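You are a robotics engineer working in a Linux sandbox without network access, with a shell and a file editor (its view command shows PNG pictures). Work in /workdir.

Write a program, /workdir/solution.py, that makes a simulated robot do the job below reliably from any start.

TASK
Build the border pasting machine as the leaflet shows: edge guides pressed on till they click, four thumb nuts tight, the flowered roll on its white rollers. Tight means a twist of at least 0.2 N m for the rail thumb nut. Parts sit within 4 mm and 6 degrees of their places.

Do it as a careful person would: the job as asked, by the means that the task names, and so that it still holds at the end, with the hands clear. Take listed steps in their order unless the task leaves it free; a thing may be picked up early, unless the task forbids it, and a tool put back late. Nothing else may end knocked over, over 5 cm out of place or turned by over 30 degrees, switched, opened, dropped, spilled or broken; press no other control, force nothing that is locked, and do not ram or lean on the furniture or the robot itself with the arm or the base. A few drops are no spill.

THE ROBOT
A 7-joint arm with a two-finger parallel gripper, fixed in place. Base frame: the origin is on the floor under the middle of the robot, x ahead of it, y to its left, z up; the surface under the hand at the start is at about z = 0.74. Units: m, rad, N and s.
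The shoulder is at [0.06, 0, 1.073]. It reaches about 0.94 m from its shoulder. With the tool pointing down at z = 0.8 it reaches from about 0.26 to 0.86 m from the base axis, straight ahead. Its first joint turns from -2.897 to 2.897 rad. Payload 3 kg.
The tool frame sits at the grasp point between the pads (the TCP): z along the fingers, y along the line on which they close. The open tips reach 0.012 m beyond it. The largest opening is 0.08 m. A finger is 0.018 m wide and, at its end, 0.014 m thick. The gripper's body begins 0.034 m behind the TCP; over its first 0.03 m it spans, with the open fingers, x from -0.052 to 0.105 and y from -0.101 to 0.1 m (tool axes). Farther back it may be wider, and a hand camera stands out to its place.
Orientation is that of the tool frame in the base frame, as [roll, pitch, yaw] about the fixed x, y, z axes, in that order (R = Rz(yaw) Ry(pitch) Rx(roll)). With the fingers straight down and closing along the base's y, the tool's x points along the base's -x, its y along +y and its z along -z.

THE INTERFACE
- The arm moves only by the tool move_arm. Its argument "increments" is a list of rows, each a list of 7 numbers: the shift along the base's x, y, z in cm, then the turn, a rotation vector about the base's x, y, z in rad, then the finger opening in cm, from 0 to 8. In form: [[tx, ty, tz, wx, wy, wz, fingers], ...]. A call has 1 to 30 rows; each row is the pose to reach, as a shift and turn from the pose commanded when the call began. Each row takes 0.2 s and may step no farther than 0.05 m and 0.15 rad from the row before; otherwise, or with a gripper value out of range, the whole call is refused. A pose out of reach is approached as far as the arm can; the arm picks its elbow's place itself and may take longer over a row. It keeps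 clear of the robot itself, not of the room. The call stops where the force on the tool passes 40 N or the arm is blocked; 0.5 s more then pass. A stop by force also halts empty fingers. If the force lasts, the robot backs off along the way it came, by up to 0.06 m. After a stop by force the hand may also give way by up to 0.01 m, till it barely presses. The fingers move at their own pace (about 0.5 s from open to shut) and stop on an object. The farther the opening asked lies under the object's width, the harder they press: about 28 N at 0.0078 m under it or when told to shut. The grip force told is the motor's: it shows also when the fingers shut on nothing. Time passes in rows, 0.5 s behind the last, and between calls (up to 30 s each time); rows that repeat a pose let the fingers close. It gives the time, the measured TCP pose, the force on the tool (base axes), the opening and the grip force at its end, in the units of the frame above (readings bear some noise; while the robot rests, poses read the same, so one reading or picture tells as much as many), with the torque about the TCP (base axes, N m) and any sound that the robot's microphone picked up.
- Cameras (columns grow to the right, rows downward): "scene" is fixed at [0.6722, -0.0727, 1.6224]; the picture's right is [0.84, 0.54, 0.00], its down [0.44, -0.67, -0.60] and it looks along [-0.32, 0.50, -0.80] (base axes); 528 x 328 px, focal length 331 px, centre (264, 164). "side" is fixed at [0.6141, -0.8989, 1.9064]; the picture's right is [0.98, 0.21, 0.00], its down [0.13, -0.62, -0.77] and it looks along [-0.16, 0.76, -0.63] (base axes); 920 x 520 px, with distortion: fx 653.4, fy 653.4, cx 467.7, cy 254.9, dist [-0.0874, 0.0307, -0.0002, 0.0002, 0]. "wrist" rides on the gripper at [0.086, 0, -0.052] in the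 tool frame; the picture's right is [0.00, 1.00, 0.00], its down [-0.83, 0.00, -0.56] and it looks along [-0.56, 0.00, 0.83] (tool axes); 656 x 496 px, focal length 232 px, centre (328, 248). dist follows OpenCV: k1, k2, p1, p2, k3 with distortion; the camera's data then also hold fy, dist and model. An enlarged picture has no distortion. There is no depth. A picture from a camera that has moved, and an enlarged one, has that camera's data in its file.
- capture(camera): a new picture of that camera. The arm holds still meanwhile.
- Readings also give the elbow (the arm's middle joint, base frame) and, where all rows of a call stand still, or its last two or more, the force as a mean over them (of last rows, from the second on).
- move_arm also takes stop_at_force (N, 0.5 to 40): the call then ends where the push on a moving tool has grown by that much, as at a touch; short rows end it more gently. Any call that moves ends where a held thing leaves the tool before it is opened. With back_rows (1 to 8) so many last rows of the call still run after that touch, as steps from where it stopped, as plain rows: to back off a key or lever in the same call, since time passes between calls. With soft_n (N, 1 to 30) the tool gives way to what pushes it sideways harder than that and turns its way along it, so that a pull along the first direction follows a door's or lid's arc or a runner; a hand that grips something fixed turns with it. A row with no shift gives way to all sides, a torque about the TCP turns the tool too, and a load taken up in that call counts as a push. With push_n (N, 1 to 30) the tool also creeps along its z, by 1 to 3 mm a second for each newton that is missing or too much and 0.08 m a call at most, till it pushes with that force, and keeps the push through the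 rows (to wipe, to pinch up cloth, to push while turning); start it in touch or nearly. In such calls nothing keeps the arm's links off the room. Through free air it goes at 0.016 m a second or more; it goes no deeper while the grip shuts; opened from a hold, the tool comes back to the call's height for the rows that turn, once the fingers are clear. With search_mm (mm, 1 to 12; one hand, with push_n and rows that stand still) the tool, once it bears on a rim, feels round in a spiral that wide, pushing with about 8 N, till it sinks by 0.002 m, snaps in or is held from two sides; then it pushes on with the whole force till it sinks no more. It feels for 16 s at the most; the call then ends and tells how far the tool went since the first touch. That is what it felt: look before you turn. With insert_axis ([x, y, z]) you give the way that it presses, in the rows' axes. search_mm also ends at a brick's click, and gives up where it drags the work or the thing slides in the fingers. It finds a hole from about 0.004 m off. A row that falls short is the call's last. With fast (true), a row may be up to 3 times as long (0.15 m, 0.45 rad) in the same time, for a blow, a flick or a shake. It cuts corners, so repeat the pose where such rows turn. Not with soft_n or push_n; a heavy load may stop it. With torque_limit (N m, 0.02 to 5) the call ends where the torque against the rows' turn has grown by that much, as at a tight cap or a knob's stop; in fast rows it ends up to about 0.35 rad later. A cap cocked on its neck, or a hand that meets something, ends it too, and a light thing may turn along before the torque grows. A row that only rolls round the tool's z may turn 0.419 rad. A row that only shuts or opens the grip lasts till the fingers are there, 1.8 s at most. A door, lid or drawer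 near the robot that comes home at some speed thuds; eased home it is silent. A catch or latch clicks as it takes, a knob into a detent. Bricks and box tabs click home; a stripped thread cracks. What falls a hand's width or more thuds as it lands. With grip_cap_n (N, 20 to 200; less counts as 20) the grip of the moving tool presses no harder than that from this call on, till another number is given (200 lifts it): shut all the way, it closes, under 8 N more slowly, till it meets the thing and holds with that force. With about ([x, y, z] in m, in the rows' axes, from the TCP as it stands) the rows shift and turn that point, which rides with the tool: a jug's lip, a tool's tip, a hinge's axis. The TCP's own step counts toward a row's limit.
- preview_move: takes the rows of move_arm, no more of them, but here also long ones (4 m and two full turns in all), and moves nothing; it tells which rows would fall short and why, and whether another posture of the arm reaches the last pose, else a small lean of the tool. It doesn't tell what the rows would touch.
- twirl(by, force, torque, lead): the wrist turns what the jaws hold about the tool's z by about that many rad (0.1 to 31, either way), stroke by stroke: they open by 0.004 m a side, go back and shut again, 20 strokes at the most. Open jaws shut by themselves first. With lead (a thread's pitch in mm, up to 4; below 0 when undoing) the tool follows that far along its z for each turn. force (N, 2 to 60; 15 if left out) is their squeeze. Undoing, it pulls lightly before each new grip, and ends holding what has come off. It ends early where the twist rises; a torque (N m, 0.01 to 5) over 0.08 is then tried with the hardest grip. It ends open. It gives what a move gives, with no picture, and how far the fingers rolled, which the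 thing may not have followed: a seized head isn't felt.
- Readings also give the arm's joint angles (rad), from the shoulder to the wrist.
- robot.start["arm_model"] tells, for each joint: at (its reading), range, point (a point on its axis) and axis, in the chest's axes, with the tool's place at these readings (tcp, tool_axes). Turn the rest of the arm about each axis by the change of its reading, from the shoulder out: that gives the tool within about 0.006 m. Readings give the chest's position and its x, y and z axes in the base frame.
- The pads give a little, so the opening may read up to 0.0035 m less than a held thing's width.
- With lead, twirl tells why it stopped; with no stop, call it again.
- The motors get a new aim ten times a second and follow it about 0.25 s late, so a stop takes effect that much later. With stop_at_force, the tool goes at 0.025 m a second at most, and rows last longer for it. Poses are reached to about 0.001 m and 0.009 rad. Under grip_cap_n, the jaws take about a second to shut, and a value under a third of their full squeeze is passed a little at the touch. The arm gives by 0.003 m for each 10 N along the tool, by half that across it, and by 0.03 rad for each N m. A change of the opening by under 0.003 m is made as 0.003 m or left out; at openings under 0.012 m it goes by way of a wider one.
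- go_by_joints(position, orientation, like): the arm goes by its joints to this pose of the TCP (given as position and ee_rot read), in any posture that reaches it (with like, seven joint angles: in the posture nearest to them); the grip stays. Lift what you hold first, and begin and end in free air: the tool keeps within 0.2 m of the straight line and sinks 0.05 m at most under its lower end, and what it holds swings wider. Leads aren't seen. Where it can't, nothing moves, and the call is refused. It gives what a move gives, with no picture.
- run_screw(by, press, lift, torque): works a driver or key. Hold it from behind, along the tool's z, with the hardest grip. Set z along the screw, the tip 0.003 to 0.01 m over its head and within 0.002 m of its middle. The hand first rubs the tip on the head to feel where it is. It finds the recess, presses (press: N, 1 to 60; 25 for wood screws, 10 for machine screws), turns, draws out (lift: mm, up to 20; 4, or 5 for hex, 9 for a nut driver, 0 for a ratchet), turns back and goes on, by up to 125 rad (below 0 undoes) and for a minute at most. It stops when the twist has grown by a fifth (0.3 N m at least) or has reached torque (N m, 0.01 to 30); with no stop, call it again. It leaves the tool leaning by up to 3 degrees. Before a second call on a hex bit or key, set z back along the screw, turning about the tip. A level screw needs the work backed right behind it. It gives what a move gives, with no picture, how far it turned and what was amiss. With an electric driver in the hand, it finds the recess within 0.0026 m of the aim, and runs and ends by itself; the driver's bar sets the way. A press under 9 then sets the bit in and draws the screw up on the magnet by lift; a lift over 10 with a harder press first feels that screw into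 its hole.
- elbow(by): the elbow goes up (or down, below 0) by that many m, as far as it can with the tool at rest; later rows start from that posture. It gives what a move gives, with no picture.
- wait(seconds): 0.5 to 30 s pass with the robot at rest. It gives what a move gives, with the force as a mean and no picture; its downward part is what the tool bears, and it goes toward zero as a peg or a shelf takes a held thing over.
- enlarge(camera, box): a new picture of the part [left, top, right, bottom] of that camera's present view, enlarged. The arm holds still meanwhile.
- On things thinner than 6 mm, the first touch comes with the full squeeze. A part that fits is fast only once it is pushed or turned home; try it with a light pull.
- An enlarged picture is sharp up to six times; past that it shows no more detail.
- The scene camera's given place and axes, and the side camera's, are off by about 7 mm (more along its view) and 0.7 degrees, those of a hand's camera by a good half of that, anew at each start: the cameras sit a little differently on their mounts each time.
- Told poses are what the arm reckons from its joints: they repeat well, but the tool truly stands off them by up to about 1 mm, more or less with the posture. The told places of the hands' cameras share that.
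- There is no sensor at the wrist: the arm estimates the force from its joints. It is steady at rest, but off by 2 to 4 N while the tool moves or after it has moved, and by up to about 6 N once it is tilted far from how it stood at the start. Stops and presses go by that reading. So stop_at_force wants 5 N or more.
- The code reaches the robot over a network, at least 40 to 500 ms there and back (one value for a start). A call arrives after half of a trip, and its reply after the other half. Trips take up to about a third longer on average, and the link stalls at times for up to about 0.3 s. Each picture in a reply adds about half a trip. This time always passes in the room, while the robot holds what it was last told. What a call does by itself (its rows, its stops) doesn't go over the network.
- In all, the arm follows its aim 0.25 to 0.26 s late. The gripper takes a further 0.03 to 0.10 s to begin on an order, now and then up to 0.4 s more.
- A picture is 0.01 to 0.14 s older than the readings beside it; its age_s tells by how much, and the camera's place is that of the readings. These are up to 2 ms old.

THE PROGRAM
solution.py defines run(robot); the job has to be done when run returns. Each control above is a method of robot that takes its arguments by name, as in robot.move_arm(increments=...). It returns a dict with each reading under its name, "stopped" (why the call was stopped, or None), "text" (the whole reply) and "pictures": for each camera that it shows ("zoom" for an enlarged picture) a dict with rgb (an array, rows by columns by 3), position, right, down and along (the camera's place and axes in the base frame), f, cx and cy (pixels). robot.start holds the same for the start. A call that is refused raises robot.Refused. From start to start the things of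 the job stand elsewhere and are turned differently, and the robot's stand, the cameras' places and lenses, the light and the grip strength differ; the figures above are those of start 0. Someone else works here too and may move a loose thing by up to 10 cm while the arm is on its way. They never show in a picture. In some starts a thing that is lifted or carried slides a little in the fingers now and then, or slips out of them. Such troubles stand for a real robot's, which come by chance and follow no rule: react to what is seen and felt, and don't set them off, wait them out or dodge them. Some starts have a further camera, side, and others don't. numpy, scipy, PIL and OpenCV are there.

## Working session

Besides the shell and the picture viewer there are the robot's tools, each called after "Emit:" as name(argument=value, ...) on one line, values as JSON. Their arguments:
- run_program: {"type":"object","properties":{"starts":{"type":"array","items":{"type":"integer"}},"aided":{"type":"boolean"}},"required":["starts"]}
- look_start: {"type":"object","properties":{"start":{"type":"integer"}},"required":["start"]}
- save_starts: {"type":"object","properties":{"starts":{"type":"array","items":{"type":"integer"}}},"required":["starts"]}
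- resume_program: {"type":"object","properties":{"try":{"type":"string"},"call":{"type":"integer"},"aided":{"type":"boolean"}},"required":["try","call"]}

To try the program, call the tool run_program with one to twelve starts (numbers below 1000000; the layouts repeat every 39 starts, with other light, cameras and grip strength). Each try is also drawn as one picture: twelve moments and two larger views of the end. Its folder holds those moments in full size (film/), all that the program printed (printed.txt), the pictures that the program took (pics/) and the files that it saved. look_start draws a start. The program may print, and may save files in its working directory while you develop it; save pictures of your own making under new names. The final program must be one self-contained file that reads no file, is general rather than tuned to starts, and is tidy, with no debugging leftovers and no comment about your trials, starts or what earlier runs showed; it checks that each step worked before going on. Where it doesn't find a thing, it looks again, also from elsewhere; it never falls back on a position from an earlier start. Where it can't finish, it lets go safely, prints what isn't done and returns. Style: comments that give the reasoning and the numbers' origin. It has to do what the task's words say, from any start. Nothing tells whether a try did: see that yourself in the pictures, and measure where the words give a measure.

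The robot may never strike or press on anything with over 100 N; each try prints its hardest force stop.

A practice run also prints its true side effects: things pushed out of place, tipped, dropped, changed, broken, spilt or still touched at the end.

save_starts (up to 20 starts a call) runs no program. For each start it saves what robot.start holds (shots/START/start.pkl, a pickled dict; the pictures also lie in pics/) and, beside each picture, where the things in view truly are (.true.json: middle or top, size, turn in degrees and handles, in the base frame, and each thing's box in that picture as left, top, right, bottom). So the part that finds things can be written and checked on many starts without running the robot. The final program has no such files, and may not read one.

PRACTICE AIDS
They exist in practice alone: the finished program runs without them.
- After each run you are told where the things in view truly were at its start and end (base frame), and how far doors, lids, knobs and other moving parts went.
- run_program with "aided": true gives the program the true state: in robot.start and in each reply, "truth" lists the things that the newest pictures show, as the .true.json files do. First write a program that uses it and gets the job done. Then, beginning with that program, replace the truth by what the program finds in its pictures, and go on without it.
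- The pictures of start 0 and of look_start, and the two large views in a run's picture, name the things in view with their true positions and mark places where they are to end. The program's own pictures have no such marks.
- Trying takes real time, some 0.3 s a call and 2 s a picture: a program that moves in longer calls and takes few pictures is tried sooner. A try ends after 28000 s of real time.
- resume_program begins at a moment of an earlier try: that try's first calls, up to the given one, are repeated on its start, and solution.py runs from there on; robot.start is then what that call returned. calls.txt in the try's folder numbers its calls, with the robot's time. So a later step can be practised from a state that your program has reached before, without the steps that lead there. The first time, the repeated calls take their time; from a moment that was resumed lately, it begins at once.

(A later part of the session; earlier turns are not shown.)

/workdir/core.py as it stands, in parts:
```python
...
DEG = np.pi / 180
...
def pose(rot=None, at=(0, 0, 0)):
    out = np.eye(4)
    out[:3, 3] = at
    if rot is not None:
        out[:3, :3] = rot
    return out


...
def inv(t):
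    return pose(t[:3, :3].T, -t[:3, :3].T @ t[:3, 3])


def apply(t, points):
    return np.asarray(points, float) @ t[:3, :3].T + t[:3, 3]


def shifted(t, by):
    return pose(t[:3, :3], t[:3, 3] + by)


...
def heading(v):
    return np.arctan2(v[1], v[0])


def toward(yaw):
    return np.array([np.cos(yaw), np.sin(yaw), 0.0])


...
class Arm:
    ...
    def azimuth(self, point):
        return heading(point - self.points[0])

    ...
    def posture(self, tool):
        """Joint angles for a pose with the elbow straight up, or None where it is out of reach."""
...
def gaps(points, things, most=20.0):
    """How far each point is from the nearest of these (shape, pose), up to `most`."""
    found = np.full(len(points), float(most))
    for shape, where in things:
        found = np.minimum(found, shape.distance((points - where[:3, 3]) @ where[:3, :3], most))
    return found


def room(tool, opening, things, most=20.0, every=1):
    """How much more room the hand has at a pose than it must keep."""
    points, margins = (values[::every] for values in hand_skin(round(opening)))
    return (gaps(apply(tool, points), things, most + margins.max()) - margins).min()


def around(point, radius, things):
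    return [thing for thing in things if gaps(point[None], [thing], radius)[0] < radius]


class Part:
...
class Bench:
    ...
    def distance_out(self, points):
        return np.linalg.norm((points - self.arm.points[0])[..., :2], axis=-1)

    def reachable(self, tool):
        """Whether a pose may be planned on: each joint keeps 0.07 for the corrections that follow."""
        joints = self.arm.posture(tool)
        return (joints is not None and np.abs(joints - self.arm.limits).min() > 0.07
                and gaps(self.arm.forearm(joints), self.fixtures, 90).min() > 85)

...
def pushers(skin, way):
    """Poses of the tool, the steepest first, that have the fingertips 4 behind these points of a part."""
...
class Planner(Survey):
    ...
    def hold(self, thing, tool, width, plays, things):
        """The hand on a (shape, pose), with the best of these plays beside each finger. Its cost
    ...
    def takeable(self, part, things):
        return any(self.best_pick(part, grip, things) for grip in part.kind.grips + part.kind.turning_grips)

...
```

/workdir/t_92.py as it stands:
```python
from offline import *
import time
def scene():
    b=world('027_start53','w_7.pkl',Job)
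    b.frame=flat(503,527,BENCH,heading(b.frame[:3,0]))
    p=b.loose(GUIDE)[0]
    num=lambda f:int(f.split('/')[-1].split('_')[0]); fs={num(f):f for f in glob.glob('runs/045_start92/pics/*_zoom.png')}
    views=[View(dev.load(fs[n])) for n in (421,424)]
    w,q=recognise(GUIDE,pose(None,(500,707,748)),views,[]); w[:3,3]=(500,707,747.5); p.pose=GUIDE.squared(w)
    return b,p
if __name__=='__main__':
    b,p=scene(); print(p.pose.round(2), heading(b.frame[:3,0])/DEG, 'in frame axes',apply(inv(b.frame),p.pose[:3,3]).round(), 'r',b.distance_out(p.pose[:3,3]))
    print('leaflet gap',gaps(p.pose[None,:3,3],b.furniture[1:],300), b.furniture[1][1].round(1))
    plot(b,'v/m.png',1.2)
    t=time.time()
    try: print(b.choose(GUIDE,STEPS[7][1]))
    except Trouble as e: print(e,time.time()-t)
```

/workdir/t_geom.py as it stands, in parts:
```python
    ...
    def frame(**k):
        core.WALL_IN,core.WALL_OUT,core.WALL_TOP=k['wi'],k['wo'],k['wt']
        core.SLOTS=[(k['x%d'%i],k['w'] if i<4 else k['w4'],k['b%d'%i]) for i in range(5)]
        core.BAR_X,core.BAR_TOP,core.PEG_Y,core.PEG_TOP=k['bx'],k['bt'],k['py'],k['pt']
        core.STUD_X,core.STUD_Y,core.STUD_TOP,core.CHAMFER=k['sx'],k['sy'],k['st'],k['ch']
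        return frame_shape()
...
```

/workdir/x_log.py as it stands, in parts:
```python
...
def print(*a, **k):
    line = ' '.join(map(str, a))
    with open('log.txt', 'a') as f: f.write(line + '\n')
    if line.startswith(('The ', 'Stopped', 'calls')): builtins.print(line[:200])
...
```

View /workdir/v/m.png

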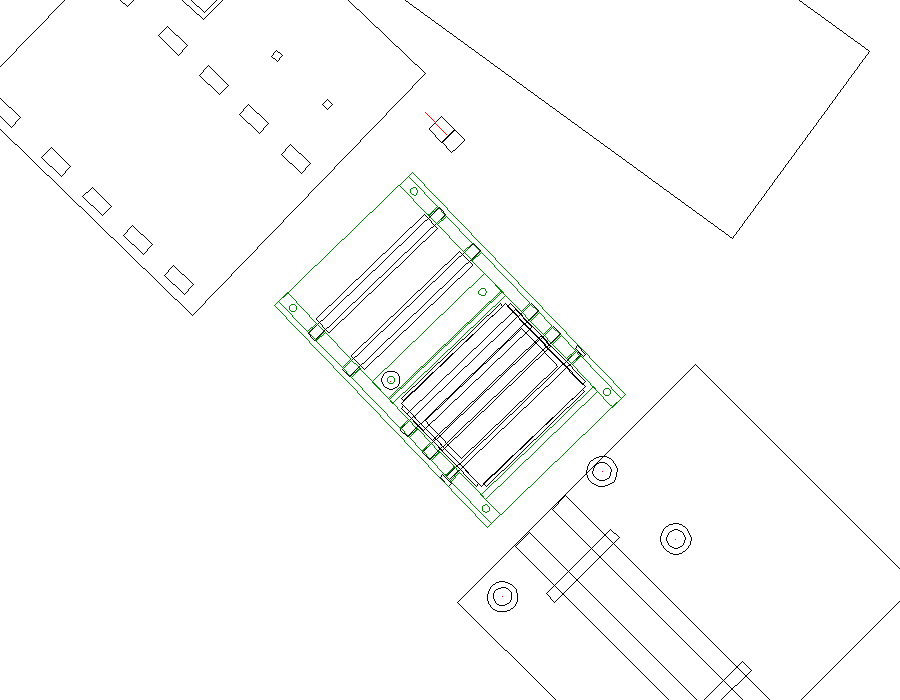

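```bash
cd /workdir && cat offline.py && cat src/30*.py && sed -n 1,161p src/40*.py
```

```text
from runview import *
exec(open('x_log.py').read().split('_fit = fit')[0]); del print; exec('def desc'+open('x_log.py').read().split('def desc')[1].split('_check_grip =')[0])
def world(d,w='w_stock.pkl',cls=None):
    s=int(d.split('start')[1])%39
    class F: start=pickle.load(open(f'/workdir/shots/{s}/start.pkl','rb'))
    b=(cls or Planner)(F); restore(b,pickle.load(open(f'runs/{d}/{w}','rb'))); return b
def plot(b,out=None,scale=1.0,centre=None,size=(900,700),extra=()):
    im=np.full((size[1],size[0],3),255,np.uint8); c=b.frame[:2,3] if centre is None else np.array(centre[:2])
    P=lambda p:np.int32((np.asarray(p)[...,:2]-c)*[scale,-scale]+np.array(size)/2)
    for sh,w in b.things()[1:]+list(extra):
        for cs,_ in sh.solids: cv2.polylines(im,[cv2.convexHull(P(apply(w,cs)))],True,(0,0,0) if sh is not FRAME else (0,128,0),1)
    for p in b.parts:
        if p.kind.axis is Z: cv2.line(im,P(p.pose[:3,3]),P(apply(p.pose,25*Z)),(255,0,0),1)
    cv2.circle(im,P([60,0]),6,(0,0,255),-1)
    if out: Image.fromarray(im).save(out)
    return im
def boards_over(R,b,n):
    if n not in R.files: n=min(R.files,key=lambda k:abs(k-n))
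    v=R(n); im=R.raw(n).copy()
    for sh,w in b.boards.items():
        for cs,_ in sh.solids:
            top=apply(w,cs[cs[:,2]>1][[0,1,3,2]])
            seg=np.vstack([np.linspace(top[i],top[(i+1)%4],60) for i in range(4)]); seg=seg[v.depth(seg)>20]
            for p in v.project(seg):
                if abs(p).max()<3000: cv2.circle(im,(int(p[0]),int(p[1])),1,(255,0,255),-1)
    return im


# ---------------------------------------------------------------- the hand and the arm
# The hand's outline was measured in pictures of it; it agrees with the sizes that are given.


def fingers_shape(opening):
    shape = Shape()
    levels = [(9, 14.5, TIP), (9, 14.5, -6), (10.5, 25.5, -24), (10.5, 25.5, -34)]  # x, thickness, z
    for side, part in itertools.product((-1, 1), (levels[:2], levels[1:])):
        shape.solid([(x * k, side * (opening / 2 + y), z)
                     for x, thickness, z in part for k in (-1, 1) for y in (0, thickness)])
    return shape


def slab(outline, half):
    return [(x, y, -behind) for x, behind in outline for y in (-half, half)]


PALM = Shape().solid(slab([(-17, 34), (17, 34), (28, 95), (28, 110), (-28, 110), (-28, 95)], 101))
FITTINGS = (Shape().solid(slab([(96, 50), (110, 70), (90, 83), (76, 63)], 12))   # camera
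            .solid(slab([(28, 90), (80, 68), (84, 78), (32, 100)], 8))           # its stalk
            .block((-52, -20), (-18, 18), (-82, -45))                            # plug
            .turned([(48, -260), (48, -110)]))                                   # wrist
BODY_SKIN = np.vstack([PALM.skin(7.0), FITTINGS.skin(7.0)])
FINGER_SKIN = fingers_shape(20.0).skin(3.0)


@functools.cache
def hand_skin(opening):
    """Points on the hand, and the room that each must keep: the fingertips are placed to about a
    millimetre, while the body, which is known less well, swings with each error of angle."""
    fingers = FINGER_SKIN + np.outer(np.sign(FINGER_SKIN[:, 1]) * (opening - 20) / 2, Y)
    return (np.vstack([fingers, BODY_SKIN]),
            np.r_[np.where(fingers[:, 2] > -10, 1.0, 1.5), np.full(len(BODY_SKIN), 4.0)])


def tilt_and_yaw(tool):
    """The tool's lean from straight down (a rotation vector) and its camera side's heading."""
    lean = swing(-Z, tool[:3, 2])
    return Rotation.from_matrix(lean).as_rotvec(), heading(lean.T @ tool[:3, 0])


def leaning(tilt, yaw, at):
    return pose(spin(tilt) @ spin(Z * yaw) @ DOWN, at)


class Arm:
    """The robot's last readings, its reach and its moves."""

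    def __init__(self, robot):
        self.robot, self.heard = robot, []
        self.note(robot.start)
        self.aim, self.opening = self.tool, 80.0  # what was commanded last; rows count from it
        model = robot.start['arm_model']
        chest = pose(np.array(robot.start['chest axes']).T, np.array(robot.start['chest position']) * 1000)
        self.points = apply(chest, np.array(model['point']) * 1000)
        self.axes = unit(np.array(model['axis']) @ chest[:3, :3].T)
        self.zero, self.zero_tool = self.joints, self.tool
        self.limits = np.array(model['range']).T
        # Short of a stretched elbow and a straight or flipped wrist, where the arm can't be steered.
        self.limits[0, 3], self.limits[:, 4], self.limits[0, 5] = 0.55, (-1.47, 1.47), 0.1
        self.crosses = np.cross(np.eye(3), self.axes[:, None])

    def note(self, reply):
        self.tool = pose(Rotation.from_euler('xyz', reply['ee_rot']).as_matrix(),
                         np.array(reply['position']) * 1000)
        self.width = reply['gripper_width'] * 1000
        self.force, self.twist = np.array(reply['contact_force']), reply['moment'][2]
        self.joints = np.array(reply['joint angles'])
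        self.stopped, self.text = reply['stopped'], reply['text']
        self.heard += [line for line in self.text.splitlines() if line.startswith('heard')]
        return reply

    def azimuth(self, point):
        return heading(point - self.points[0])

    def chain(self, joints):
        """The joints' points and axes, and the tool's pose."""
        turns = (joints - self.zero)[:, None, None]
        turns = np.eye(3) + np.sin(turns) * self.crosses + (1 - np.cos(turns)) * self.crosses @ self.crosses
        moved, points, axes = np.eye(4), [], []
        for point, axis, turn in zip(self.points, self.axes, turns):
            points.append(apply(moved, point))
            axes.append(moved[:3, :3] @ axis)
            moved = moved @ pose(turn, point - turn @ point)
        return np.array(points), np.array(axes), moved @ self.zero_tool

    def posture(self, tool):
        """Joint angles for a pose with the elbow straight up, or None where it is out of reach."""
        azimuth = self.azimuth(tool[:3, 3] - 200 * tool[:3, 2])
        joints = np.array([azimuth, 0.4, 0, 1.7, 0, 1.0, wrap(azimuth - tilt_and_yaw(tool)[1] + np.pi)])
        scale, used = np.r_[1, 1, 1, 300, 300, 300], [0, 1, 3, 4, 5, 6]
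        for _ in range(20):
            points, axes, reached = self.chain(joints)
            miss = difference(tool, reached) * scale
            if np.linalg.norm(miss) < 0.5:
                low, high = self.limits
                joints[6] = wrap(joints[6] - (low[6] + high[6]) / 2) + (low[6] + high[6]) / 2
                return joints if np.all((joints > low) & (joints < high)) else None
            slope = (np.c_[np.cross(axes, reached[:3, 3] - points), axes] * scale)[used]
            step = np.linalg.solve(slope @ slope.T + 100 * np.eye(6), slope @ miss)
            joints[used] += step / max(1, np.abs(step).max() / 0.5)
        return None

    def forearm(self, joints):
        """Middles of balls of 85 mm radius that hold the forearm and the wrist."""
        points = self.chain(joints)[0]
        return points[3] + np.outer(np.linspace(0.2, 1, 5), points[4] - points[3])

    def sweep(self, start, end, roll, stride):
        """Poses from one to another, turning the way round that the last joint allows; it has to
        roll by about so much."""
        (tilt_a, yaw_a), (tilt_b, yaw_b) = tilt_and_yaw(start), tilt_and_yaw(end)
        turn = wrap(self.azimuth(end[:3, 3]) - self.azimuth(start[:3, 3])) - roll
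        turn += wrap(yaw_b - yaw_a - turn)
        shift = end[:3, 3] - start[:3, 3]
        count = int(max(np.linalg.norm(shift) / stride, np.linalg.norm([*(tilt_b - tilt_a), turn]) / 0.1)) + 1
        return [leaning(tilt_a + k * (tilt_b - tilt_a), yaw_a + k * turn, start[:3, 3] + k * shift)
                for k in np.linspace(0, 1, count + 1)]

    def follow(self, way, stride=30.0, turn=0.11, **options):
        """Go through poses, by `stride` and `turn` a row at most. Tells whether the arm got through."""
        rows = []
        for a, b in zip([self.aim, *way], way):
            step = difference(b, a)
            count = int(max(np.linalg.norm(step[:3]) / stride, np.linalg.norm(step[3:]) / turn)) + 1
            rows += [nudged(a, step * (k + 1) / count) for k in range(count)]
        while rows:
            # A turn is given from the call's start, so a call keeps well under a half turn.
            now = list(itertools.takewhile(lambda row: np.linalg.norm(difference(row, self.aim)[3:]) < 2.3, rows[:30]))
            if not self.send(now, **options):
                return False
            rows = rows[len(now):]
        return True

    def send(self, rows, **options):
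        steps = [difference(row, self.aim) for row in rows]
        self.note(self.robot.move_arm(increments=[
            [float(v) for v in (*step[:3] / 10, *step[3:], self.opening / 10)] for step in steps], **options))
        giving = 0.5 * np.linalg.norm(self.force)  # a push holds the arm back by so many mm
        through = not self.stopped and np.linalg.norm(difference(rows[-1], self.tool)[:3]) < 10 + giving
        self.aim = rows[-1] if through and 'push_n' not in options else self.tool
        return through

    def right_elbow(self, may_rise):
        """Many turns of the wrist let the elbow sink to one side. And as the upper arm passes the
        upright, the first and third joints can swing round against each other, up to their stops.
        They are turned back high over everything, since the tool strays and sinks by 50 meanwhile."""
        if abs(self.joints[2]) > 1:
            self.note(self.robot.elbow(by=0.3))
        if abs(self.joints[2]) > 1.5 and may_rise:
            azimuth = self.azimuth(self.tool[:3, 3])
            high = leaning(0 * Z, azimuth + np.pi, self.points[0] + 520 * toward(azimuth) + 20 * Z)
            self.follow([shifted(self.aim, (high - self.aim)[2, 3] * Z)])
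            self.follow([pose(self.aim[:3, :3], high[:3, 3])])
            with contextlib.suppress(self.robot.Refused):  # then it works on as it stands
                self.note(self.robot.go_by_joints(
                    position=(high[:3, 3] / 1000).tolist(), like=self.posture(high).tolist(),
                    orientation=Rotation.from_matrix(high[:3, :3]).as_euler('xyz').tolist()))
                self.aim = high

    def rest(self):
        """Let the free arm come to rest. Its joints stick, so that it stands off the commanded
        pose by up to 0.7 mm either way; only a larger gap shows that the aim is off."""
        self.note(self.robot.wait(seconds=0.5))
        gap, sticking = difference(self.tool, self.aim), np.repeat([0.7, 0.004], 3)
        self.aim = nudged(self.aim, gap - 0.8 * np.clip(gap, -sticking, sticking))

    def set_opening(self, opening):
        self.opening = float(np.clip(opening, 0, 80))
        self.send([self.aim] * 3)


# ---------------------------------------------------------------- the bench and ways over it

UPRIGHT = {'shift': (30, 30, 0.15), 'turn': (0.001, 0.001, 1)}  # beliefs for what stands flat
NUDGED = {'shift': (3, 3, 0.15), 'turn': (0.001, 0.001, 0.015)}   # and for what is known to stand there
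TALLEST = 270.0  # the leaflet's height


def standing(where):
    return flat(*where[:2, 3], BENCH, heading(where[:3, 0]))


def corners_round(middle, half, yaw=0.0):
    return middle + np.array(list(itertools.product(*((-h, h) for h in half)))) @ spin(Z * yaw).T


def gaps(points, things, most=20.0):
    """How far each point is from the nearest of these (shape, pose), up to `most`."""
    found = np.full(len(points), float(most))
    for shape, where in things:
        found = np.minimum(found, shape.distance((points - where[:3, 3]) @ where[:3, :3], most))
    return found


def room(tool, opening, things, most=20.0, every=1):
    """How much more room the hand has at a pose than it must keep."""
    points, margins = (values[::every] for values in hand_skin(round(opening)))
    return (gaps(apply(tool, points), things, most + margins.max()) - margins).min()


def around(point, radius, things):
    return [thing for thing in things if gaps(point[None], [thing], radius)[0] < radius]


class Part:
    def __init__(self, kind, where, score=0.0):
        self.kind, self.pose, self.score = kind, where, score
        self.held = None  # the grip that the hand has on it
        self.laid_by = None  # in a plan, the tool's pose that has just laid it on its side
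        self.seat = None  # its pose in the frame's axes, once it is built in

    def covers(self, point):
        """Whether a point lies in, over or under the part."""
        plumb = apply(inv(self.pose), point + np.outer(np.arange(-30, 31, 3), Z))
        return np.all(np.abs(plumb) < self.kind.half + 3, axis=1).any()


class Bench:
    """What stands where, and how the hand gets about between it."""

    def __init__(self, robot):
        self.arm = Arm(robot)
        self.camera = Camera(self.arm)
        self.frame = self.top = None
        self.furniture = [(BENCH_SLAB, flat(0, 0, TALLEST, 0))]  # till it is known what stands there
        self.heaps, self.boards, self.parts = [], {}, []
        self.load = None  # the part in the hand
        self.daring = 0.0  # by how much the hand may cut into the room that it keeps as a rule

    @property
    def fixtures(self):
        """The heaps' outlines are rough and err on the large side, so daring takes most off them."""
        return [*self.furniture, *((heap, level(-10 * self.daring)) for heap in self.heaps)]

    def place_of(self, part):
        if part.held:
            return self.arm.tool @ inv(part.held.tool)
        return part.pose if part.seat is None else self.frame @ part.seat

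    def things(self, but=None):
        found = [*self.fixtures, *self.boards.items(),
                 *((part.kind.shape, self.place_of(part)) for part in self.parts if part not in (but, self.load))]
        return found if self.frame is None else [*found, (FRAME, self.frame)]

    def ground(self, points):
        """The height of the bench, or of a board on it, under these points."""
        inside = np.c_[points[:, :2], np.full(len(points), BENCH + BOARD_TOP / 2)]
        return BENCH + BOARD_TOP * (gaps(inside, self.boards.items(), 1) < 0)

    def distance_out(self, points):
        return np.linalg.norm((points - self.arm.points[0])[..., :2], axis=-1)

    def reachable(self, tool):
        """Whether a pose may be planned on: each joint keeps 0.07 for the corrections that follow."""
        joints = self.arm.posture(tool)
        return (joints is not None and np.abs(joints - self.arm.limits).min() > 0.07
                and gaps(self.arm.forearm(joints), self.fixtures, 90).min() > 85)

    def in_sight(self, tool, target, things):
        sight = np.linspace(target, apply(tool, self.camera.seat[:3, 3]), 60)[3:]
        return gaps(sight, things, 5).min() > 1

    def clear(self, tool, things, margin):
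        """Whether the hand and its load pass everything by a margin."""
        load = self.load
        if load and gaps(apply(tool @ inv(load.held.tool), load.kind.skin), things, margin).min() < margin:
            return False
        return room(tool, self.arm.width + 2 if load else self.arm.opening, things, margin) >= margin

    def travel(self, goal):
        """Go up, across and down, no higher than it takes to pass everything by 12 mm."""
        arm, things = self.arm, self.things()
        arm.right_elbow(may_rise=self.load is None or self.load.held.troubles)
        start = arm.aim
        for height in min(start[2, 3], goal[2, 3]) + np.array([0, 20, 40, 65, 95, 130, 180, 240, 310]):
            ends = [shifted(end, Z * max(0, height - end[2, 3])) for end in (start, goal)]
            joints = arm.posture(ends[1])
            if joints is None:
                continue
            way = arm.sweep(*ends, joints[6] - arm.joints[6], 25)
            if all(self.clear(tool, things, 12) for tool in way):
                # A repeated pose keeps the arm, which lags, from cutting a corner.
                if not arm.follow([way[0], *way, way[-1], goal, goal], stride=40 if self.load is None else 26):
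                    raise Trouble(f'the arm was held up on its way ({arm.stopped})')
                return
        raise Trouble('no clear way was found')

    def picture(self, points):
        view = self.camera.picture(points)
        if self.load:
            view.screens.append((self.load.kind.shape, self.place_of(self.load)))
        return view

    def view(self, target, distances, half, turns=(0,), slants=(15, 25, 35, 45), but=None):
        """A picture of the box round a target, from the first viewpoint that is free and from which
        nothing `but` one part hides it. Turns and slants are in degrees; the turns count from the
        side that faces the robot."""
        facing = self.arm.azimuth(target) + np.pi
        for distance, turn, slant in itertools.product(distances, turns, slants):
            tool = self.camera.viewpoint(target, distance, facing + turn * DEG, slant * DEG)
            if (self.clear(tool, self.things(), 15) and self.reachable(tool)
                    and (but is None or self.in_sight(tool, target, self.things(but)))):
                try:
                    self.travel(tool)
                except Trouble as trouble:
                    print(f'No picture: {trouble}')
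                    break
                return self.picture(corners_round(target, half, facing))
        return None

    def overview(self, x, y, turn=0):
        return self.view(np.array([x, y, BENCH]), [430], (230, 290, 0), (turn, 0))

    def wide_views(self, middle):
        """Pictures of what lies round a point, from two sides."""
        views = [self.view(middle, [330, 430], (190, 190, 0), turns) for turns in [(-50, -20, 0), (50, 80, 20)]]
        return [view for view in views if view]

    def close_views(self, part, margin=10):
        """Pictures of a part from two sides, the nearer side first. A long part is seen from
        either side of its length, since its edges tell nothing of its height otherwise."""
        where, size = self.place_of(part), np.linalg.norm(part.kind.half)
        middle, length = where[:3, 3], 0
        if size > 30:
            length = wrap(2 * (heading(where[:3, 0]) - self.arm.azimuth(middle))) / 2 / DEG
        sides = sorted(length + np.array([(-40, -75, -110, -140, -10), (40, 75, 110, 140, 10)]),
                       key=lambda turns: abs(turns[0] * DEG + self.arm.joints[6]))
        distances, half = np.array([140, 190, 270]) + size, (size + margin, size + margin, 0)
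        views = [self.view(middle, distances, half, turns, (35, 22, 45, 8), part) for turns in sides]
        return [view for view in views if view]
```

```bash
cd /workdir && cat t_stress.py && cat src/28*.py
```

```text
"""python t_stress.py kind seed count : random awkward places for a small part"""
from offline import *
import sys,time,os
kind={'nut':NUT,'guide':GUIDE}[sys.argv[1]]; step=13 if kind is NUT else 7
runs=sorted(d.split('/')[1] for d in glob.glob('runs/0[34]*') if os.path.exists(f'{d}/w_{step}.pkl') and os.path.exists(f'{d}/w_stock.pkl') and d.split('/')[1][:3] in ('035','036','037','039','041'))
def case(seed):
    rng=np.random.default_rng(seed); d=runs[rng.integers(len(runs))]
    b=world(d,f'w_{step}.pkl',Job); p=b.loose(kind)[0]; bw=b.boards[RAIL_BOARD if kind is NUT else ROLLER_BOARD]
    for _ in range(500):
        how=rng.choice(['up','side','over','lean'],p=[.25,.35,.1,.3]); xy=rng.uniform(-1,1,2)*(175,185); yaw=rng.uniform(0,7)
        if how=='lean':
            k=rng.integers(2); s=rng.choice([-1,1]); xy[k]=s*((130,140)[k]+rng.uniform(1,9)); xy[1-k]*=0.7
            out=bw[:3,k]*s; tilt=(rng.choice([25,45,135]) if kind is NUT else rng.choice([70,110]))*DEG
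            rot=spin(Z*(heading(out)+rng.normal()*0.15))@spin(Y*tilt)
        else: rot=spin(Z*yaw)@{'up':np.eye(3),'side':ON_SIDE,'over':spin(X*np.pi)}[how]
        at=apply(bw,np.r_[xy,0]); sk=kind.skin@rot.T+at*(1,1,0); lows=b.ground(sk)-sk[:,2]; w=pose(rot,np.r_[at[:2],lows.max()])
        if how!='lean' and np.ptp(b.ground(sk))>0: continue
        if how!='lean' and np.abs(xy).max()<115 and rng.random()<0.7: continue
        if gaps(apply(w,kind.skin)+0.5*Z,b.things(p)).min()>0 and 300<b.distance_out(at)<800 and np.all(np.abs(apply(inv(b.top[0]),at)[:2])<b.top[1]-30) and not b.in_frame(at): break
    p.pose=kind.squared(w); return d,b,p,how
if __name__=='__main__':
  seeds=[int(a) for a in sys.argv[3:]] if sys.argv[2]=='-' else range(int(sys.argv[2]),int(sys.argv[2])+int(sys.argv[3]))
  for seed in seeds:
    d,b,p,how=case(seed); t=time.time(); at=p.pose[:3,3]
    info=f'{seed} {d} {how} r={b.distance_out(at):.0f} frame={gaps(at[None],[(FRAME,b.frame)],200)[0]:.0f} heap={gaps(at[None],b.fixtures[1:],200)[0]:.0f}'
    try: q,m=b.choose(kind,STEPS[step][1]); res=('ok' if m.grip else 'SHOVE')+(' other' if q is not p else '')+f' daring {b.daring}'
    except Trouble as e: res='FAIL'
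    print(info,res,f'{time.time()-t:.0f}s',flush=True)


# ---------------------------------------------------------------- kinds of parts

TIP = 12.0                          # the fingers' reach beyond the TCP
DOWN = np.diag([1.0, -1.0, -1.0])   # the tool pointing down, its camera toward +x
ON_SIDE = spin(Y * np.pi / 2)       # lays a part's z along x
ON_BACK = spin(X * np.pi / 2)       # lays a part's z along y


def turns_about(axis, degrees):
    return [pose(spin(axis * angle * DEG)) for angle in degrees]


def combined(first, second):
    return [a @ b for a in first for b in second]


def level(z, rot=None):
    return pose(rot, z * Z)


END_FOR_END = turns_about(Z, (0, 180))
EITHER_WAY_UP = combined(END_FOR_END, turns_about(X, (0, 180)))
ROLLING = combined(END_FOR_END, turns_about(X, range(-30, 31, 5)))
SPINNING = turns_about(Z, range(0, 360, 10))
ANY_AXIS = [pose(spin(Z * 2.4 * k) @ spin(Y * np.arccos(1 - k / 20))) for k in range(41)]  # 32 deg apart


class Grip:
    """The tool's pose in a part's axes, the width between the pads, and how second-rate it is.
    `comings` are the poses from which the closing fingers bring the part into this grip."""

    def __init__(self, tool, width, cost):
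        self.tool, self.width, self.cost, self.comings = tool, width, cost, tool[None]
        self.imprint, self.troubles = None, 0  # these are kept for the grip that the hand has

    @property
    def given_up(self):
        """After two troubles a part is set down, to be looked at and taken anew."""
        return self.troubles >= 2

    def or_turned(self, axis, degrees, about, cost=0):
        """The fingers square a part that lies askew by these angles about a point."""
        self.cost += cost
        self.comings = pose(None, about) @ np.array(turns_about(axis, degrees)) @ pose(None, -about) @ self.tool
        return self


def pinches(places, width, depths, leans=(0, 8, -8, 16, -16, 25, -25), about=np.eye(4)):
    """Grips from above that close along y, then turned by `about`; the first place and depth are
    the best. A depth is how far the tips reach past the place, a lean lowers the camera's side."""
    grips = []
    for (i, place), (j, depth), lean in itertools.product(enumerate(places), enumerate(depths), leans):
        rot = spin(Y * lean * DEG) @ DOWN
        grips.append(Grip(about @ pose(rot, place + (depth - TIP) * rot[:, 2]), width,
                          0.7 * i + j + abs(lean - leans[0]) / 10))
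    return grips


class Halt:
    """A way to set a part down halfway. It is let go in one of the (cost, pose) stances over a
    place and falls into its `rest`. The places are in the frame's axes; with none, any spot will do."""

    def __init__(self, rest, stances, places=(), rolls=False):
        self.rest, self.stances, self.places, self.rolls = rest, stances, places, rolls


def on_the_flat(shape, rot=np.eye(3), leans=(0,), rolls=False):
    """Set down on a level spot, leaning by angles from which it rights itself."""
    corners = np.vstack([corners for corners, _ in shape.solids])
    stances = [(lean / 4, level(-(corners @ tilted[2]).min(), tilted))
               for lean in leans for tilted in [spin(Y * lean * DEG) @ rot]]
    return Halt(stances[0][1], stances, rolls=rolls)


def in_a_wide_slot():
    """The hand can't turn a flat wiper right up: its body would be in the bench. But a wide slot
    takes the wiper's edge at a slant, 5 deep, and stands it up when it is let go."""
    stances = [(lean / 4, pose(tilted, (0, 1.5, WALL_TOP - 5) + 13 * tilted[:, 2]))
               for lean in (20, 25, 30, 35, 40) for tilted in [spin(X * lean * DEG)]]
    places = [flat(x, 0, 0, yaw * DEG) for x, width, bottom in SLOTS if width > 5 and bottom > 40 for yaw in (90, -90)]
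    return Halt(level(WALL_TOP - 10), stances, places)


class Kind:
    """`sights` pairs the patterns by which a part is found with its poses over a pattern's place.
    `twins` are the turns that leave it as it was, and `axis` is the one about which it is round.
    It is built in with one of its `grips`; `turning_grips` bring it to its `halts`, of which the
    first is the nearest to its seat. `guesses` are the turns to try when it is looked at closely.
    Where its neighbours keep the fingers up, it may be let go in its slots, `drops` over its seat."""

    def __init__(self, name, count, shape, colour, sights, twins, grips, axis=None,
                 turning_grips=(), halts=None, guesses=(np.eye(4),), drops=(0,)):
        self.name, self.count, self.shape, self.colour, self.sights = name, count, shape, colour, sights
        self.twins, self.axis, self.guesses = np.array(twins), axis, guesses
        self.grips, self.turning_grips, self.halts = grips, list(turning_grips), halts or [on_the_flat(shape)]
        self.seatings = [(0.4 * drop, level(drop)) for drop in drops]
        self.skin = shape.skin(4.0)
        self.half = np.abs(self.skin).max(0)

    def righted(self, where):
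        """A small part that is within the pictures' error of standing upright does so."""
        if self.axis is Z and angle_between(where[:3, 2], Z) < 8 * DEG:
            return pose(swing(where[:3, 2], Z) @ where[:3, :3], where[:3, 3])
        return where

    def squared(self, where):
        """The pose of a round part, spun so that its y is level."""
        if self.axis is None:
            return where
        where = self.righted(where)
        axis = where[:3, :3] @ self.axis
        across = np.cross(Z, axis)
        if np.linalg.norm(across) < np.sin(3 * DEG):
            return where
        turn = np.arctan2(np.cross(where[:3, 1], across) @ axis, where[:3, 1] @ across)
        return where @ pose(spin(self.axis * turn))


def oblong(colour, inner, outer, z):
    return Pattern(colour, patch((-inner[0], inner[0]), (-inner[1], inner[1]), z, 3), border(*outer, z))


def rings(radii, z):
    return np.vstack([radius * Shape.spokes(Z, 24) + z * Z for radius in radii])


def banded(z):
    """The roll's pale middle between its two dark bands; its axis lies at this height."""
    def arcs(xs):
        return [(x, y, z + up) for x in xs for y, up in [(0, 24), (-7, 24), (7, 24), (-14, 20), (14, 20)]]
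    return Pattern('white', np.array(arcs(range(-32, 33, 4))),
                   np.vstack([arcs([-39, -38, 38, 39] * 3), border(58, 42, z)]))


def along(*stations):
    return [station * X for station in stations]


def askew(places, width):
    """Grips across a round part's z, at all angles to it."""
    return [grip for lean in range(10, 360, 10) for grip in pinches(places, width, (6, 3.5, 1.5), (lean,))]


def near_the_ends(stations, width, depths):
    """Grips on a long part whose middle can't be got at, or that leans steeply on something."""
    places = along(*(side * x for x in stations for side in (1, -1)))
    return pinches(places, width, depths, (0, 16, -16, 32, -32, 48, -48))


def overturned_nut():
    """Leaning grips on a nut that lies on its head: only the fingertips' lower corners get down to that."""
    return [grip for lean in (20, 25, 30, 35, 40) for side in (-1, 1)
            for grip in pinches([(5 * side, 0, 2)], 25.5, (0, -1, -2, -3), (180 + lean * side,))]


def by_the_ends(width):
    """Grips along a round part's z, also with the fingers' edges alone."""
    return pinches(along(0, 4, -4, 8, -8), width, (5, 2.5, 0.5, -1.5), (0,), pose(ON_BACK))


PASTE = Kind('paste roller', 1, roller_shape(21.9, 56, 63), 'red',
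             [(oblong('red', (52, 17), (68, 31), 36), [level(36), level(26)])],
             ROLLING, pinches(along(0, 15, -15), 43.8, (12, 9, 6)), X, near_the_ends((25, 42), 43.8, (9, 6)))
PRESS = Kind('press roller', 1, roller_shape(10, 63), 'black',
             [(oblong('black', (59, 6), (70, 17), 22), [level(24), level(14)])],
             ROLLING, pinches(along(0, 15, -15), 20, (8, 6, 4.5)), X, near_the_ends((32, 52), 20, (7, 4.5)),
             drops=(0, 2, 4, 6))
IDLER = Kind('white roller', 2, roller_shape(8, 63), 'white',
             [(oblong('white', (59, 4), (82, 15), 21), [level(22), level(12)])],
             ROLLING, pinches(along(0, 15, -15), 16, (8, 6, 4.5)), X, near_the_ends((32, 52), 16, (7, 4.5)),
             drops=(0, 2, 4, 6))
ROLL = Kind('flowered roll', 1, roll_shape(), 'white',
            [(banded(33), [level(33)]), (banded(25), [level(25)]),
             (Pattern('white', rings((13, 17, 21), 94), rings((45,), 94), period=0), [level(49, ON_SIDE)])],  # on end
            combined(END_FOR_END, turns_about(X, range(0, 360, 5))), pinches(along(0, 10, -10), 50, (12, 9, 6)), X,
            near_the_ends((22, 32), 50, (9, 6)))
RAIL = Kind('rail', 2, rail_shape(), 'white',
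            [(oblong('white', (124, 4), (136, 14), 23), [level(20), level(10)])],
            EITHER_WAY_UP, pinches(along(28, 36, 45), 16, (3, 2), (0, 8, -8, 16)),
            turning_grips=(near_the_ends((70, 100), 16, (3,))
                           + pinches(along(0, 20), 8, (-3, -4.5), (0, 8, -8), pose(ON_BACK))),
            # It stays on its edge from 63.5 degrees.
            halts=[on_the_flat(rail_shape(), spin(Z * np.pi / 2), (0, 56, 60, 62))],
            guesses=turns_about(X, (0, 90)))
TROUGH = Kind('trough', 1, trough_shape(), 'white',
              [(oblong('white', (56, 44), (75, 63), 24), [level(20), level(14)])],
              END_FOR_END, pinches([(x, y, 12.5) for x in (10, 22, 0, 34) for y in (49.5, -49.5)], 3, (13, 10)),
              turning_grips=pinches([(x, 61.5, 12.5) for x in (0, 25, -25)], 3, (13, 10),
                                    about=flat(0, 0, 0, np.pi / 2)))
WIPER = Kind('wiper', 1, wiper_shape(), 'yellow',
             [(oblong('yellow', (74, 1), (92, 14), 25), [level(24), level(15)]),
              (oblong('yellow', (74, 10), (88, 20), 11), [level(9, ON_BACK)])],
             EITHER_WAY_UP, [grip.or_turned(X, degrees, 9 * Z, cost)  # twisted far, it jams in its cradle
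                             for degrees, cost in [((0, 10, -10), 0), ((20, -20, 30, -30), 12)]
                             for grip in pinches([13 * Z + x * X for x in (0, 15, -15, 30, -30, 42, -42, 50, -50)],
                                                 3.8, (12, 9, 6.5))],
             turning_grips=pinches(along(0, 15, -15, 30, -30, 45, -45, 58, -58), 26, (5, 3.5, 2, 0.5),
                                   (0, 4, -4, 10, -10), pose(ON_BACK)),
             halts=[in_a_wide_slot(), on_the_flat(wiper_shape(), ON_BACK)],
             guesses=turns_about(X, range(0, 180, 30)), drops=(0, 2, 4, 6))
GUIDE = Kind('edge guide', 2, guide_shape(), 'blue',
             [(oblong('blue', (10, 4), (21, 15), 13), [level(13, ON_SIDE)])],
             SPINNING, pinches([14 * Z], 15, (16, 13), (0,)), Z,
             askew([4 * Z, 0 * Z, 10 * Z, -10 * Z], 15) + by_the_ends(28),
             [on_the_flat(guide_shape(), leans=(0, 5, 10, 15)),  # it topples at 28 degrees
              on_the_flat(guide_shape(), ON_SIDE, rolls=True)], ANY_AXIS)
NUT = Kind('thumb nut', 4, nut_shape(), 'brass',
           [(Pattern('brass', rings((6, 8, 10), 16), rings((19, 22), 16), period=0), [level(13)]),
            # On its side it can glint in the boards' colour; unlike their corners, it has bench all round.
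            (Pattern('tan', patch((-9, 9), (-3, 3), 18, 3), border(18, 14, 14), strict=2),
             [level(13), level(13, ON_BACK)])],
           SPINNING, pinches([2 * Z], 25.5, (7, 5), (0,)), Z, askew([2 * Z], 25.5) + by_the_ends(14) + overturned_nut(),
           [on_the_flat(nut_shape(), leans=(0, 5, 10, 15, 20)),  # it stays aslant from 38 degrees
            on_the_flat(nut_shape(), ON_SIDE, (0, 5, 10), rolls=True)], ANY_AXIS)
KINDS = [TROUGH, RAIL, IDLER, PASTE, PRESS, ROLL, WIPER, GUIDE, NUT]  # look-alikes: the larger first

# Where parts lie on their boards, which tells how the boards lie: kind, x, y and heading.
HOMES = [(ROLLER_BOARD, [(kind, x, -56, np.pi / 2)
                         for kind, (x, _) in zip((PASTE, PRESS, IDLER, IDLER), CRADLES)]),
         (RAIL_BOARD, [(RAIL, 0, -66.6, 0), (RAIL, 0, -23.4, 0)])]

# The leaflet's steps: each part's pose in the frame's axes. Rollers lie in their slots on axles of
# radius 4; the roll, of radius 25, lies on the white rollers, of radius 8 and 42 apart.
ACROSS = np.pi / 2
STEPS = [(TROUGH, flat(52, 0, FLOOR + 12.5, ACROSS)),
         (PASTE, flat(SLOTS[3][0], 0, SLOTS[3][2] + 4, ACROSS)),
         (WIPER, flat(SLOTS[4][0], 0, SLOTS[4][2] + 13, ACROSS)),
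         (PRESS, flat(SLOTS[2][0], 0, SLOTS[2][2] + 4, ACROSS)),
         *((IDLER, flat(x, 0, bottom + 4, ACROSS)) for x, _, bottom in (SLOTS[1], SLOTS[0])),
         *((GUIDE, flat(BAR_X, y, BAR_TOP + 14, 0)) for y in (-PEG_Y, PEG_Y)),
         *((RAIL, flat(0, y, WALL_TOP + 4, 0)) for y in (-STUD_Y, STUD_Y)),
         *((NUT, flat(x, y, WALL_TOP + 8 + 7, 0)) for x in (-STUD_X, STUD_X) for y in (-STUD_Y, STUD_Y)),
         (ROLL, flat(-67, 0, SLOTS[0][2] + 4 + np.sqrt(33 ** 2 - 21 ** 2), ACROSS))]
```

```bash
cd /workdir && cat > t_92b.py <<'E'
from t_92 import *
import collections
b,p=scene(); kind=p.kind
print('frame',b.frame[:3,3],heading(b.frame[:3,0])/DEG,'guide',p.pose[:3,3],'shoulder',b.arm.points[0], 'azimuth', b.arm.azimuth(p.pose[:3,3])/DEG)
area,half=b.top; print('top',area[:3,3],heading(area[:3,0])/DEG,half, apply(inv(area),p.pose[:3,3]))
b.daring=1.6
skin,things=apply(p.pose,kind.skin),around(p.pose[:3,3],350,b.things(p))
for yaw in range(0,360,15):
    way=toward(heading(b.frame[:3,0])+yaw*DEG)
    free=[L for L in (20,45,70,100,140,180) if all(gaps(skin+s*way+2*Z,things).min()>=-1.5 for s in np.linspace(0,L,8)[1:])]
    c=collections.Counter()
    for tool in pushers(skin,way):
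        if not b.reachable(tool):
            c['posture' if b.arm.posture(tool) is None else 'limit']+=1
        elif room(tool,13,things,0)<-b.daring: c['room']+=1
        elif not b.hold((kind.shape,p.pose),tool,0,(0,),things): c['hold']+=1
        else: c['ok']+=1
    print(yaw,free[-1:] ,dict(c),flush=True)
E
timeout 500 python -u t_92b.py
```

```text
frame [503. 527. 740.] -46.16020523942722 guide [500.  707.  747.5] shoulder [  60.     0.  1072.9] azimuth 58.104015423317435
top [487.95288086 724.86676025 740.        ] 44.96286773681641 [326.60766602 599.20635986] [ -4.10139844 -21.15496945   7.5       ]
0 [180] {'posture': 480, 'limit': 13, 'ok': 4, 'room': 103}
15 [180] {'posture': 455, 'room': 112, 'ok': 16, 'limit': 17}
30 [180] {'posture': 430, 'room': 139, 'ok': 5, 'limit': 26}
45 [100] {'posture': 391, 'room': 172, 'ok': 2, 'limit': 35}
60 [70] {'posture': 432, 'room': 160, 'ok': 7, 'limit': 1}
75 [70] {'posture': 363, 'limit': 23, 'room': 210, 'ok': 4}
90 [45] {'posture': 368, 'limit': 37, 'room': 193, 'ok': 2}
105 [45] {'posture': 410, 'limit': 20, 'room': 170}
120 [70] {'posture': 336, 'room': 225, 'limit': 39}
135 [70] {'posture': 364, 'room': 214, 'limit': 22}
150 [20] {'posture': 432, 'room': 166, 'limit': 2}
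165 [20] {'posture': 383, 'room': 193, 'limit': 24}
180 [20] {'posture': 437, 'room': 145, 'limit': 18}
195 [20] {'posture': 463, 'limit': 8, 'room': 129}
210 [20] {'posture': 496, 'limit': 5, 'room': 99}
225 [45] {'posture': 497, 'room': 77, 'limit': 26}
240 [45] {'posture': 515, 'room': 78, 'limit': 7}
255 [100] {'posture': 510, 'room': 87, 'limit': 3}
270 [20] {'posture': 501, 'room': 66, 'limit': 33}
285 [20] {'posture': 517, 'ok': 2, 'room': 67, 'limit': 14}
300 [20] {'posture': 518, 'room': 76, 'limit': 6}
315 [45] {'posture': 512, 'room': 81, 'limit': 7}
330 [70] {'posture': 522, 'room': 72, 'limit': 6}
345 [140] {'posture': 500, 'room': 73, 'limit': 27}
```

```bash
cd /workdir && tail -30 runs/045_start92/printed.txt
```

```text
edge guide: the edge guide is not where it was
edge guide: no edge guide was found that the fingers can get at
edge guide: no edge guide was found that the fingers can get at
edge guide: no edge guide was found that the fingers can get at
edge guide: no edge guide was found that the fingers can get at
edge guide: no edge guide was found that the fingers can get at
edge guide: no edge guide was found that the fingers can get at
edge guide: no edge guide was found that the fingers can get at
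edge guide: no edge guide was found that the fingers can get at
edge guide: no edge guide was found that the fingers can get at
edge guide: no edge guide was found that the fingers can get at
edge guide: no edge guide was found that the fingers can get at
edge guide: no edge guide was found that the fingers can get at
edge guide: no edge guide was found that the fingers can get at
edge guide: no edge guide was found that the fingers can get at
edge guide: no edge guide was found that the fingers can get at
edge guide: no edge guide was found that the fingers can get at
edge guide: no edge guide was found that the fingers can get at
edge guide: no edge guide was found that the fingers can get at
Stopped: the edge guide could not be built in. Not built in: edge guide, rail, rail, thumb nut, thumb nut, thumb nut, thumb nut, flowered roll
```

```bash
cd /workdir && cat > t_92c.py <<'E'
from t_92 import *
b,p=scene(); kind=p.kind
b.daring=1.6
skin,things=apply(p.pose,kind.skin),around(p.pose[:3,3],500,b.things(p))
for yaw in (345,0,15,30,45,60,75,90,285):
    way=toward(heading(b.frame[:3,0])+yaw*DEG)
    far=[]
    for tool in pushers(skin,way):
        n=0
        for s in range(0,320,20):
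            if gaps(skin+s*way+2*Z,things).min()<-1.5 or not b.hold((kind.shape,shifted(p.pose,s*way)),shifted(tool,s*way),0,(0,),things): break
            n=s+1
        if n: far.append(n-1)
    take=[(s,int(b.distance_out(p.pose[:3,3]+s*way))) for s in range(20,320,20) if all(gaps(skin+k*way+2*Z,things).min()>-1.5 for k in range(0,s+1,10)) and b.takeable(Part(kind,shifted(p.pose,s*way)),things)]
    print(yaw,'pushers get to',sorted(far),'takeable at',take,flush=True)
E
time timeout 550 python -u t_92c.py
```

```text
345 pushers get to [] takeable at []
0 pushers get to [0, 0, 0, 40] takeable at [(260, 808)]
15 pushers get to [0, 0, 0, 0, 0, 0, 0, 0, 0, 0, 0, 0, 20, 20, 20, 40] takeable at [(120, 842), (140, 846), (160, 849), (180, 854), (200, 858), (220, 864), (240, 869), (260, 875), (280, 881)]
30 pushers get to [0, 0, 0, 0, 0] takeable at [(60, 850), (80, 857), (100, 865), (120, 872), (140, 881)]
45 pushers get to [0, 20] takeable at [(80, 876)]
60 pushers get to [0, 0, 0, 0, 0, 20, 20] takeable at []
75 pushers get to [0, 0, 0, 0] takeable at []
90 pushers get to [0, 20] takeable at []
285 pushers get to [0, 0] takeable at []
real	1m0.773s
user	0m59.052s
sys	0m0.129s
```

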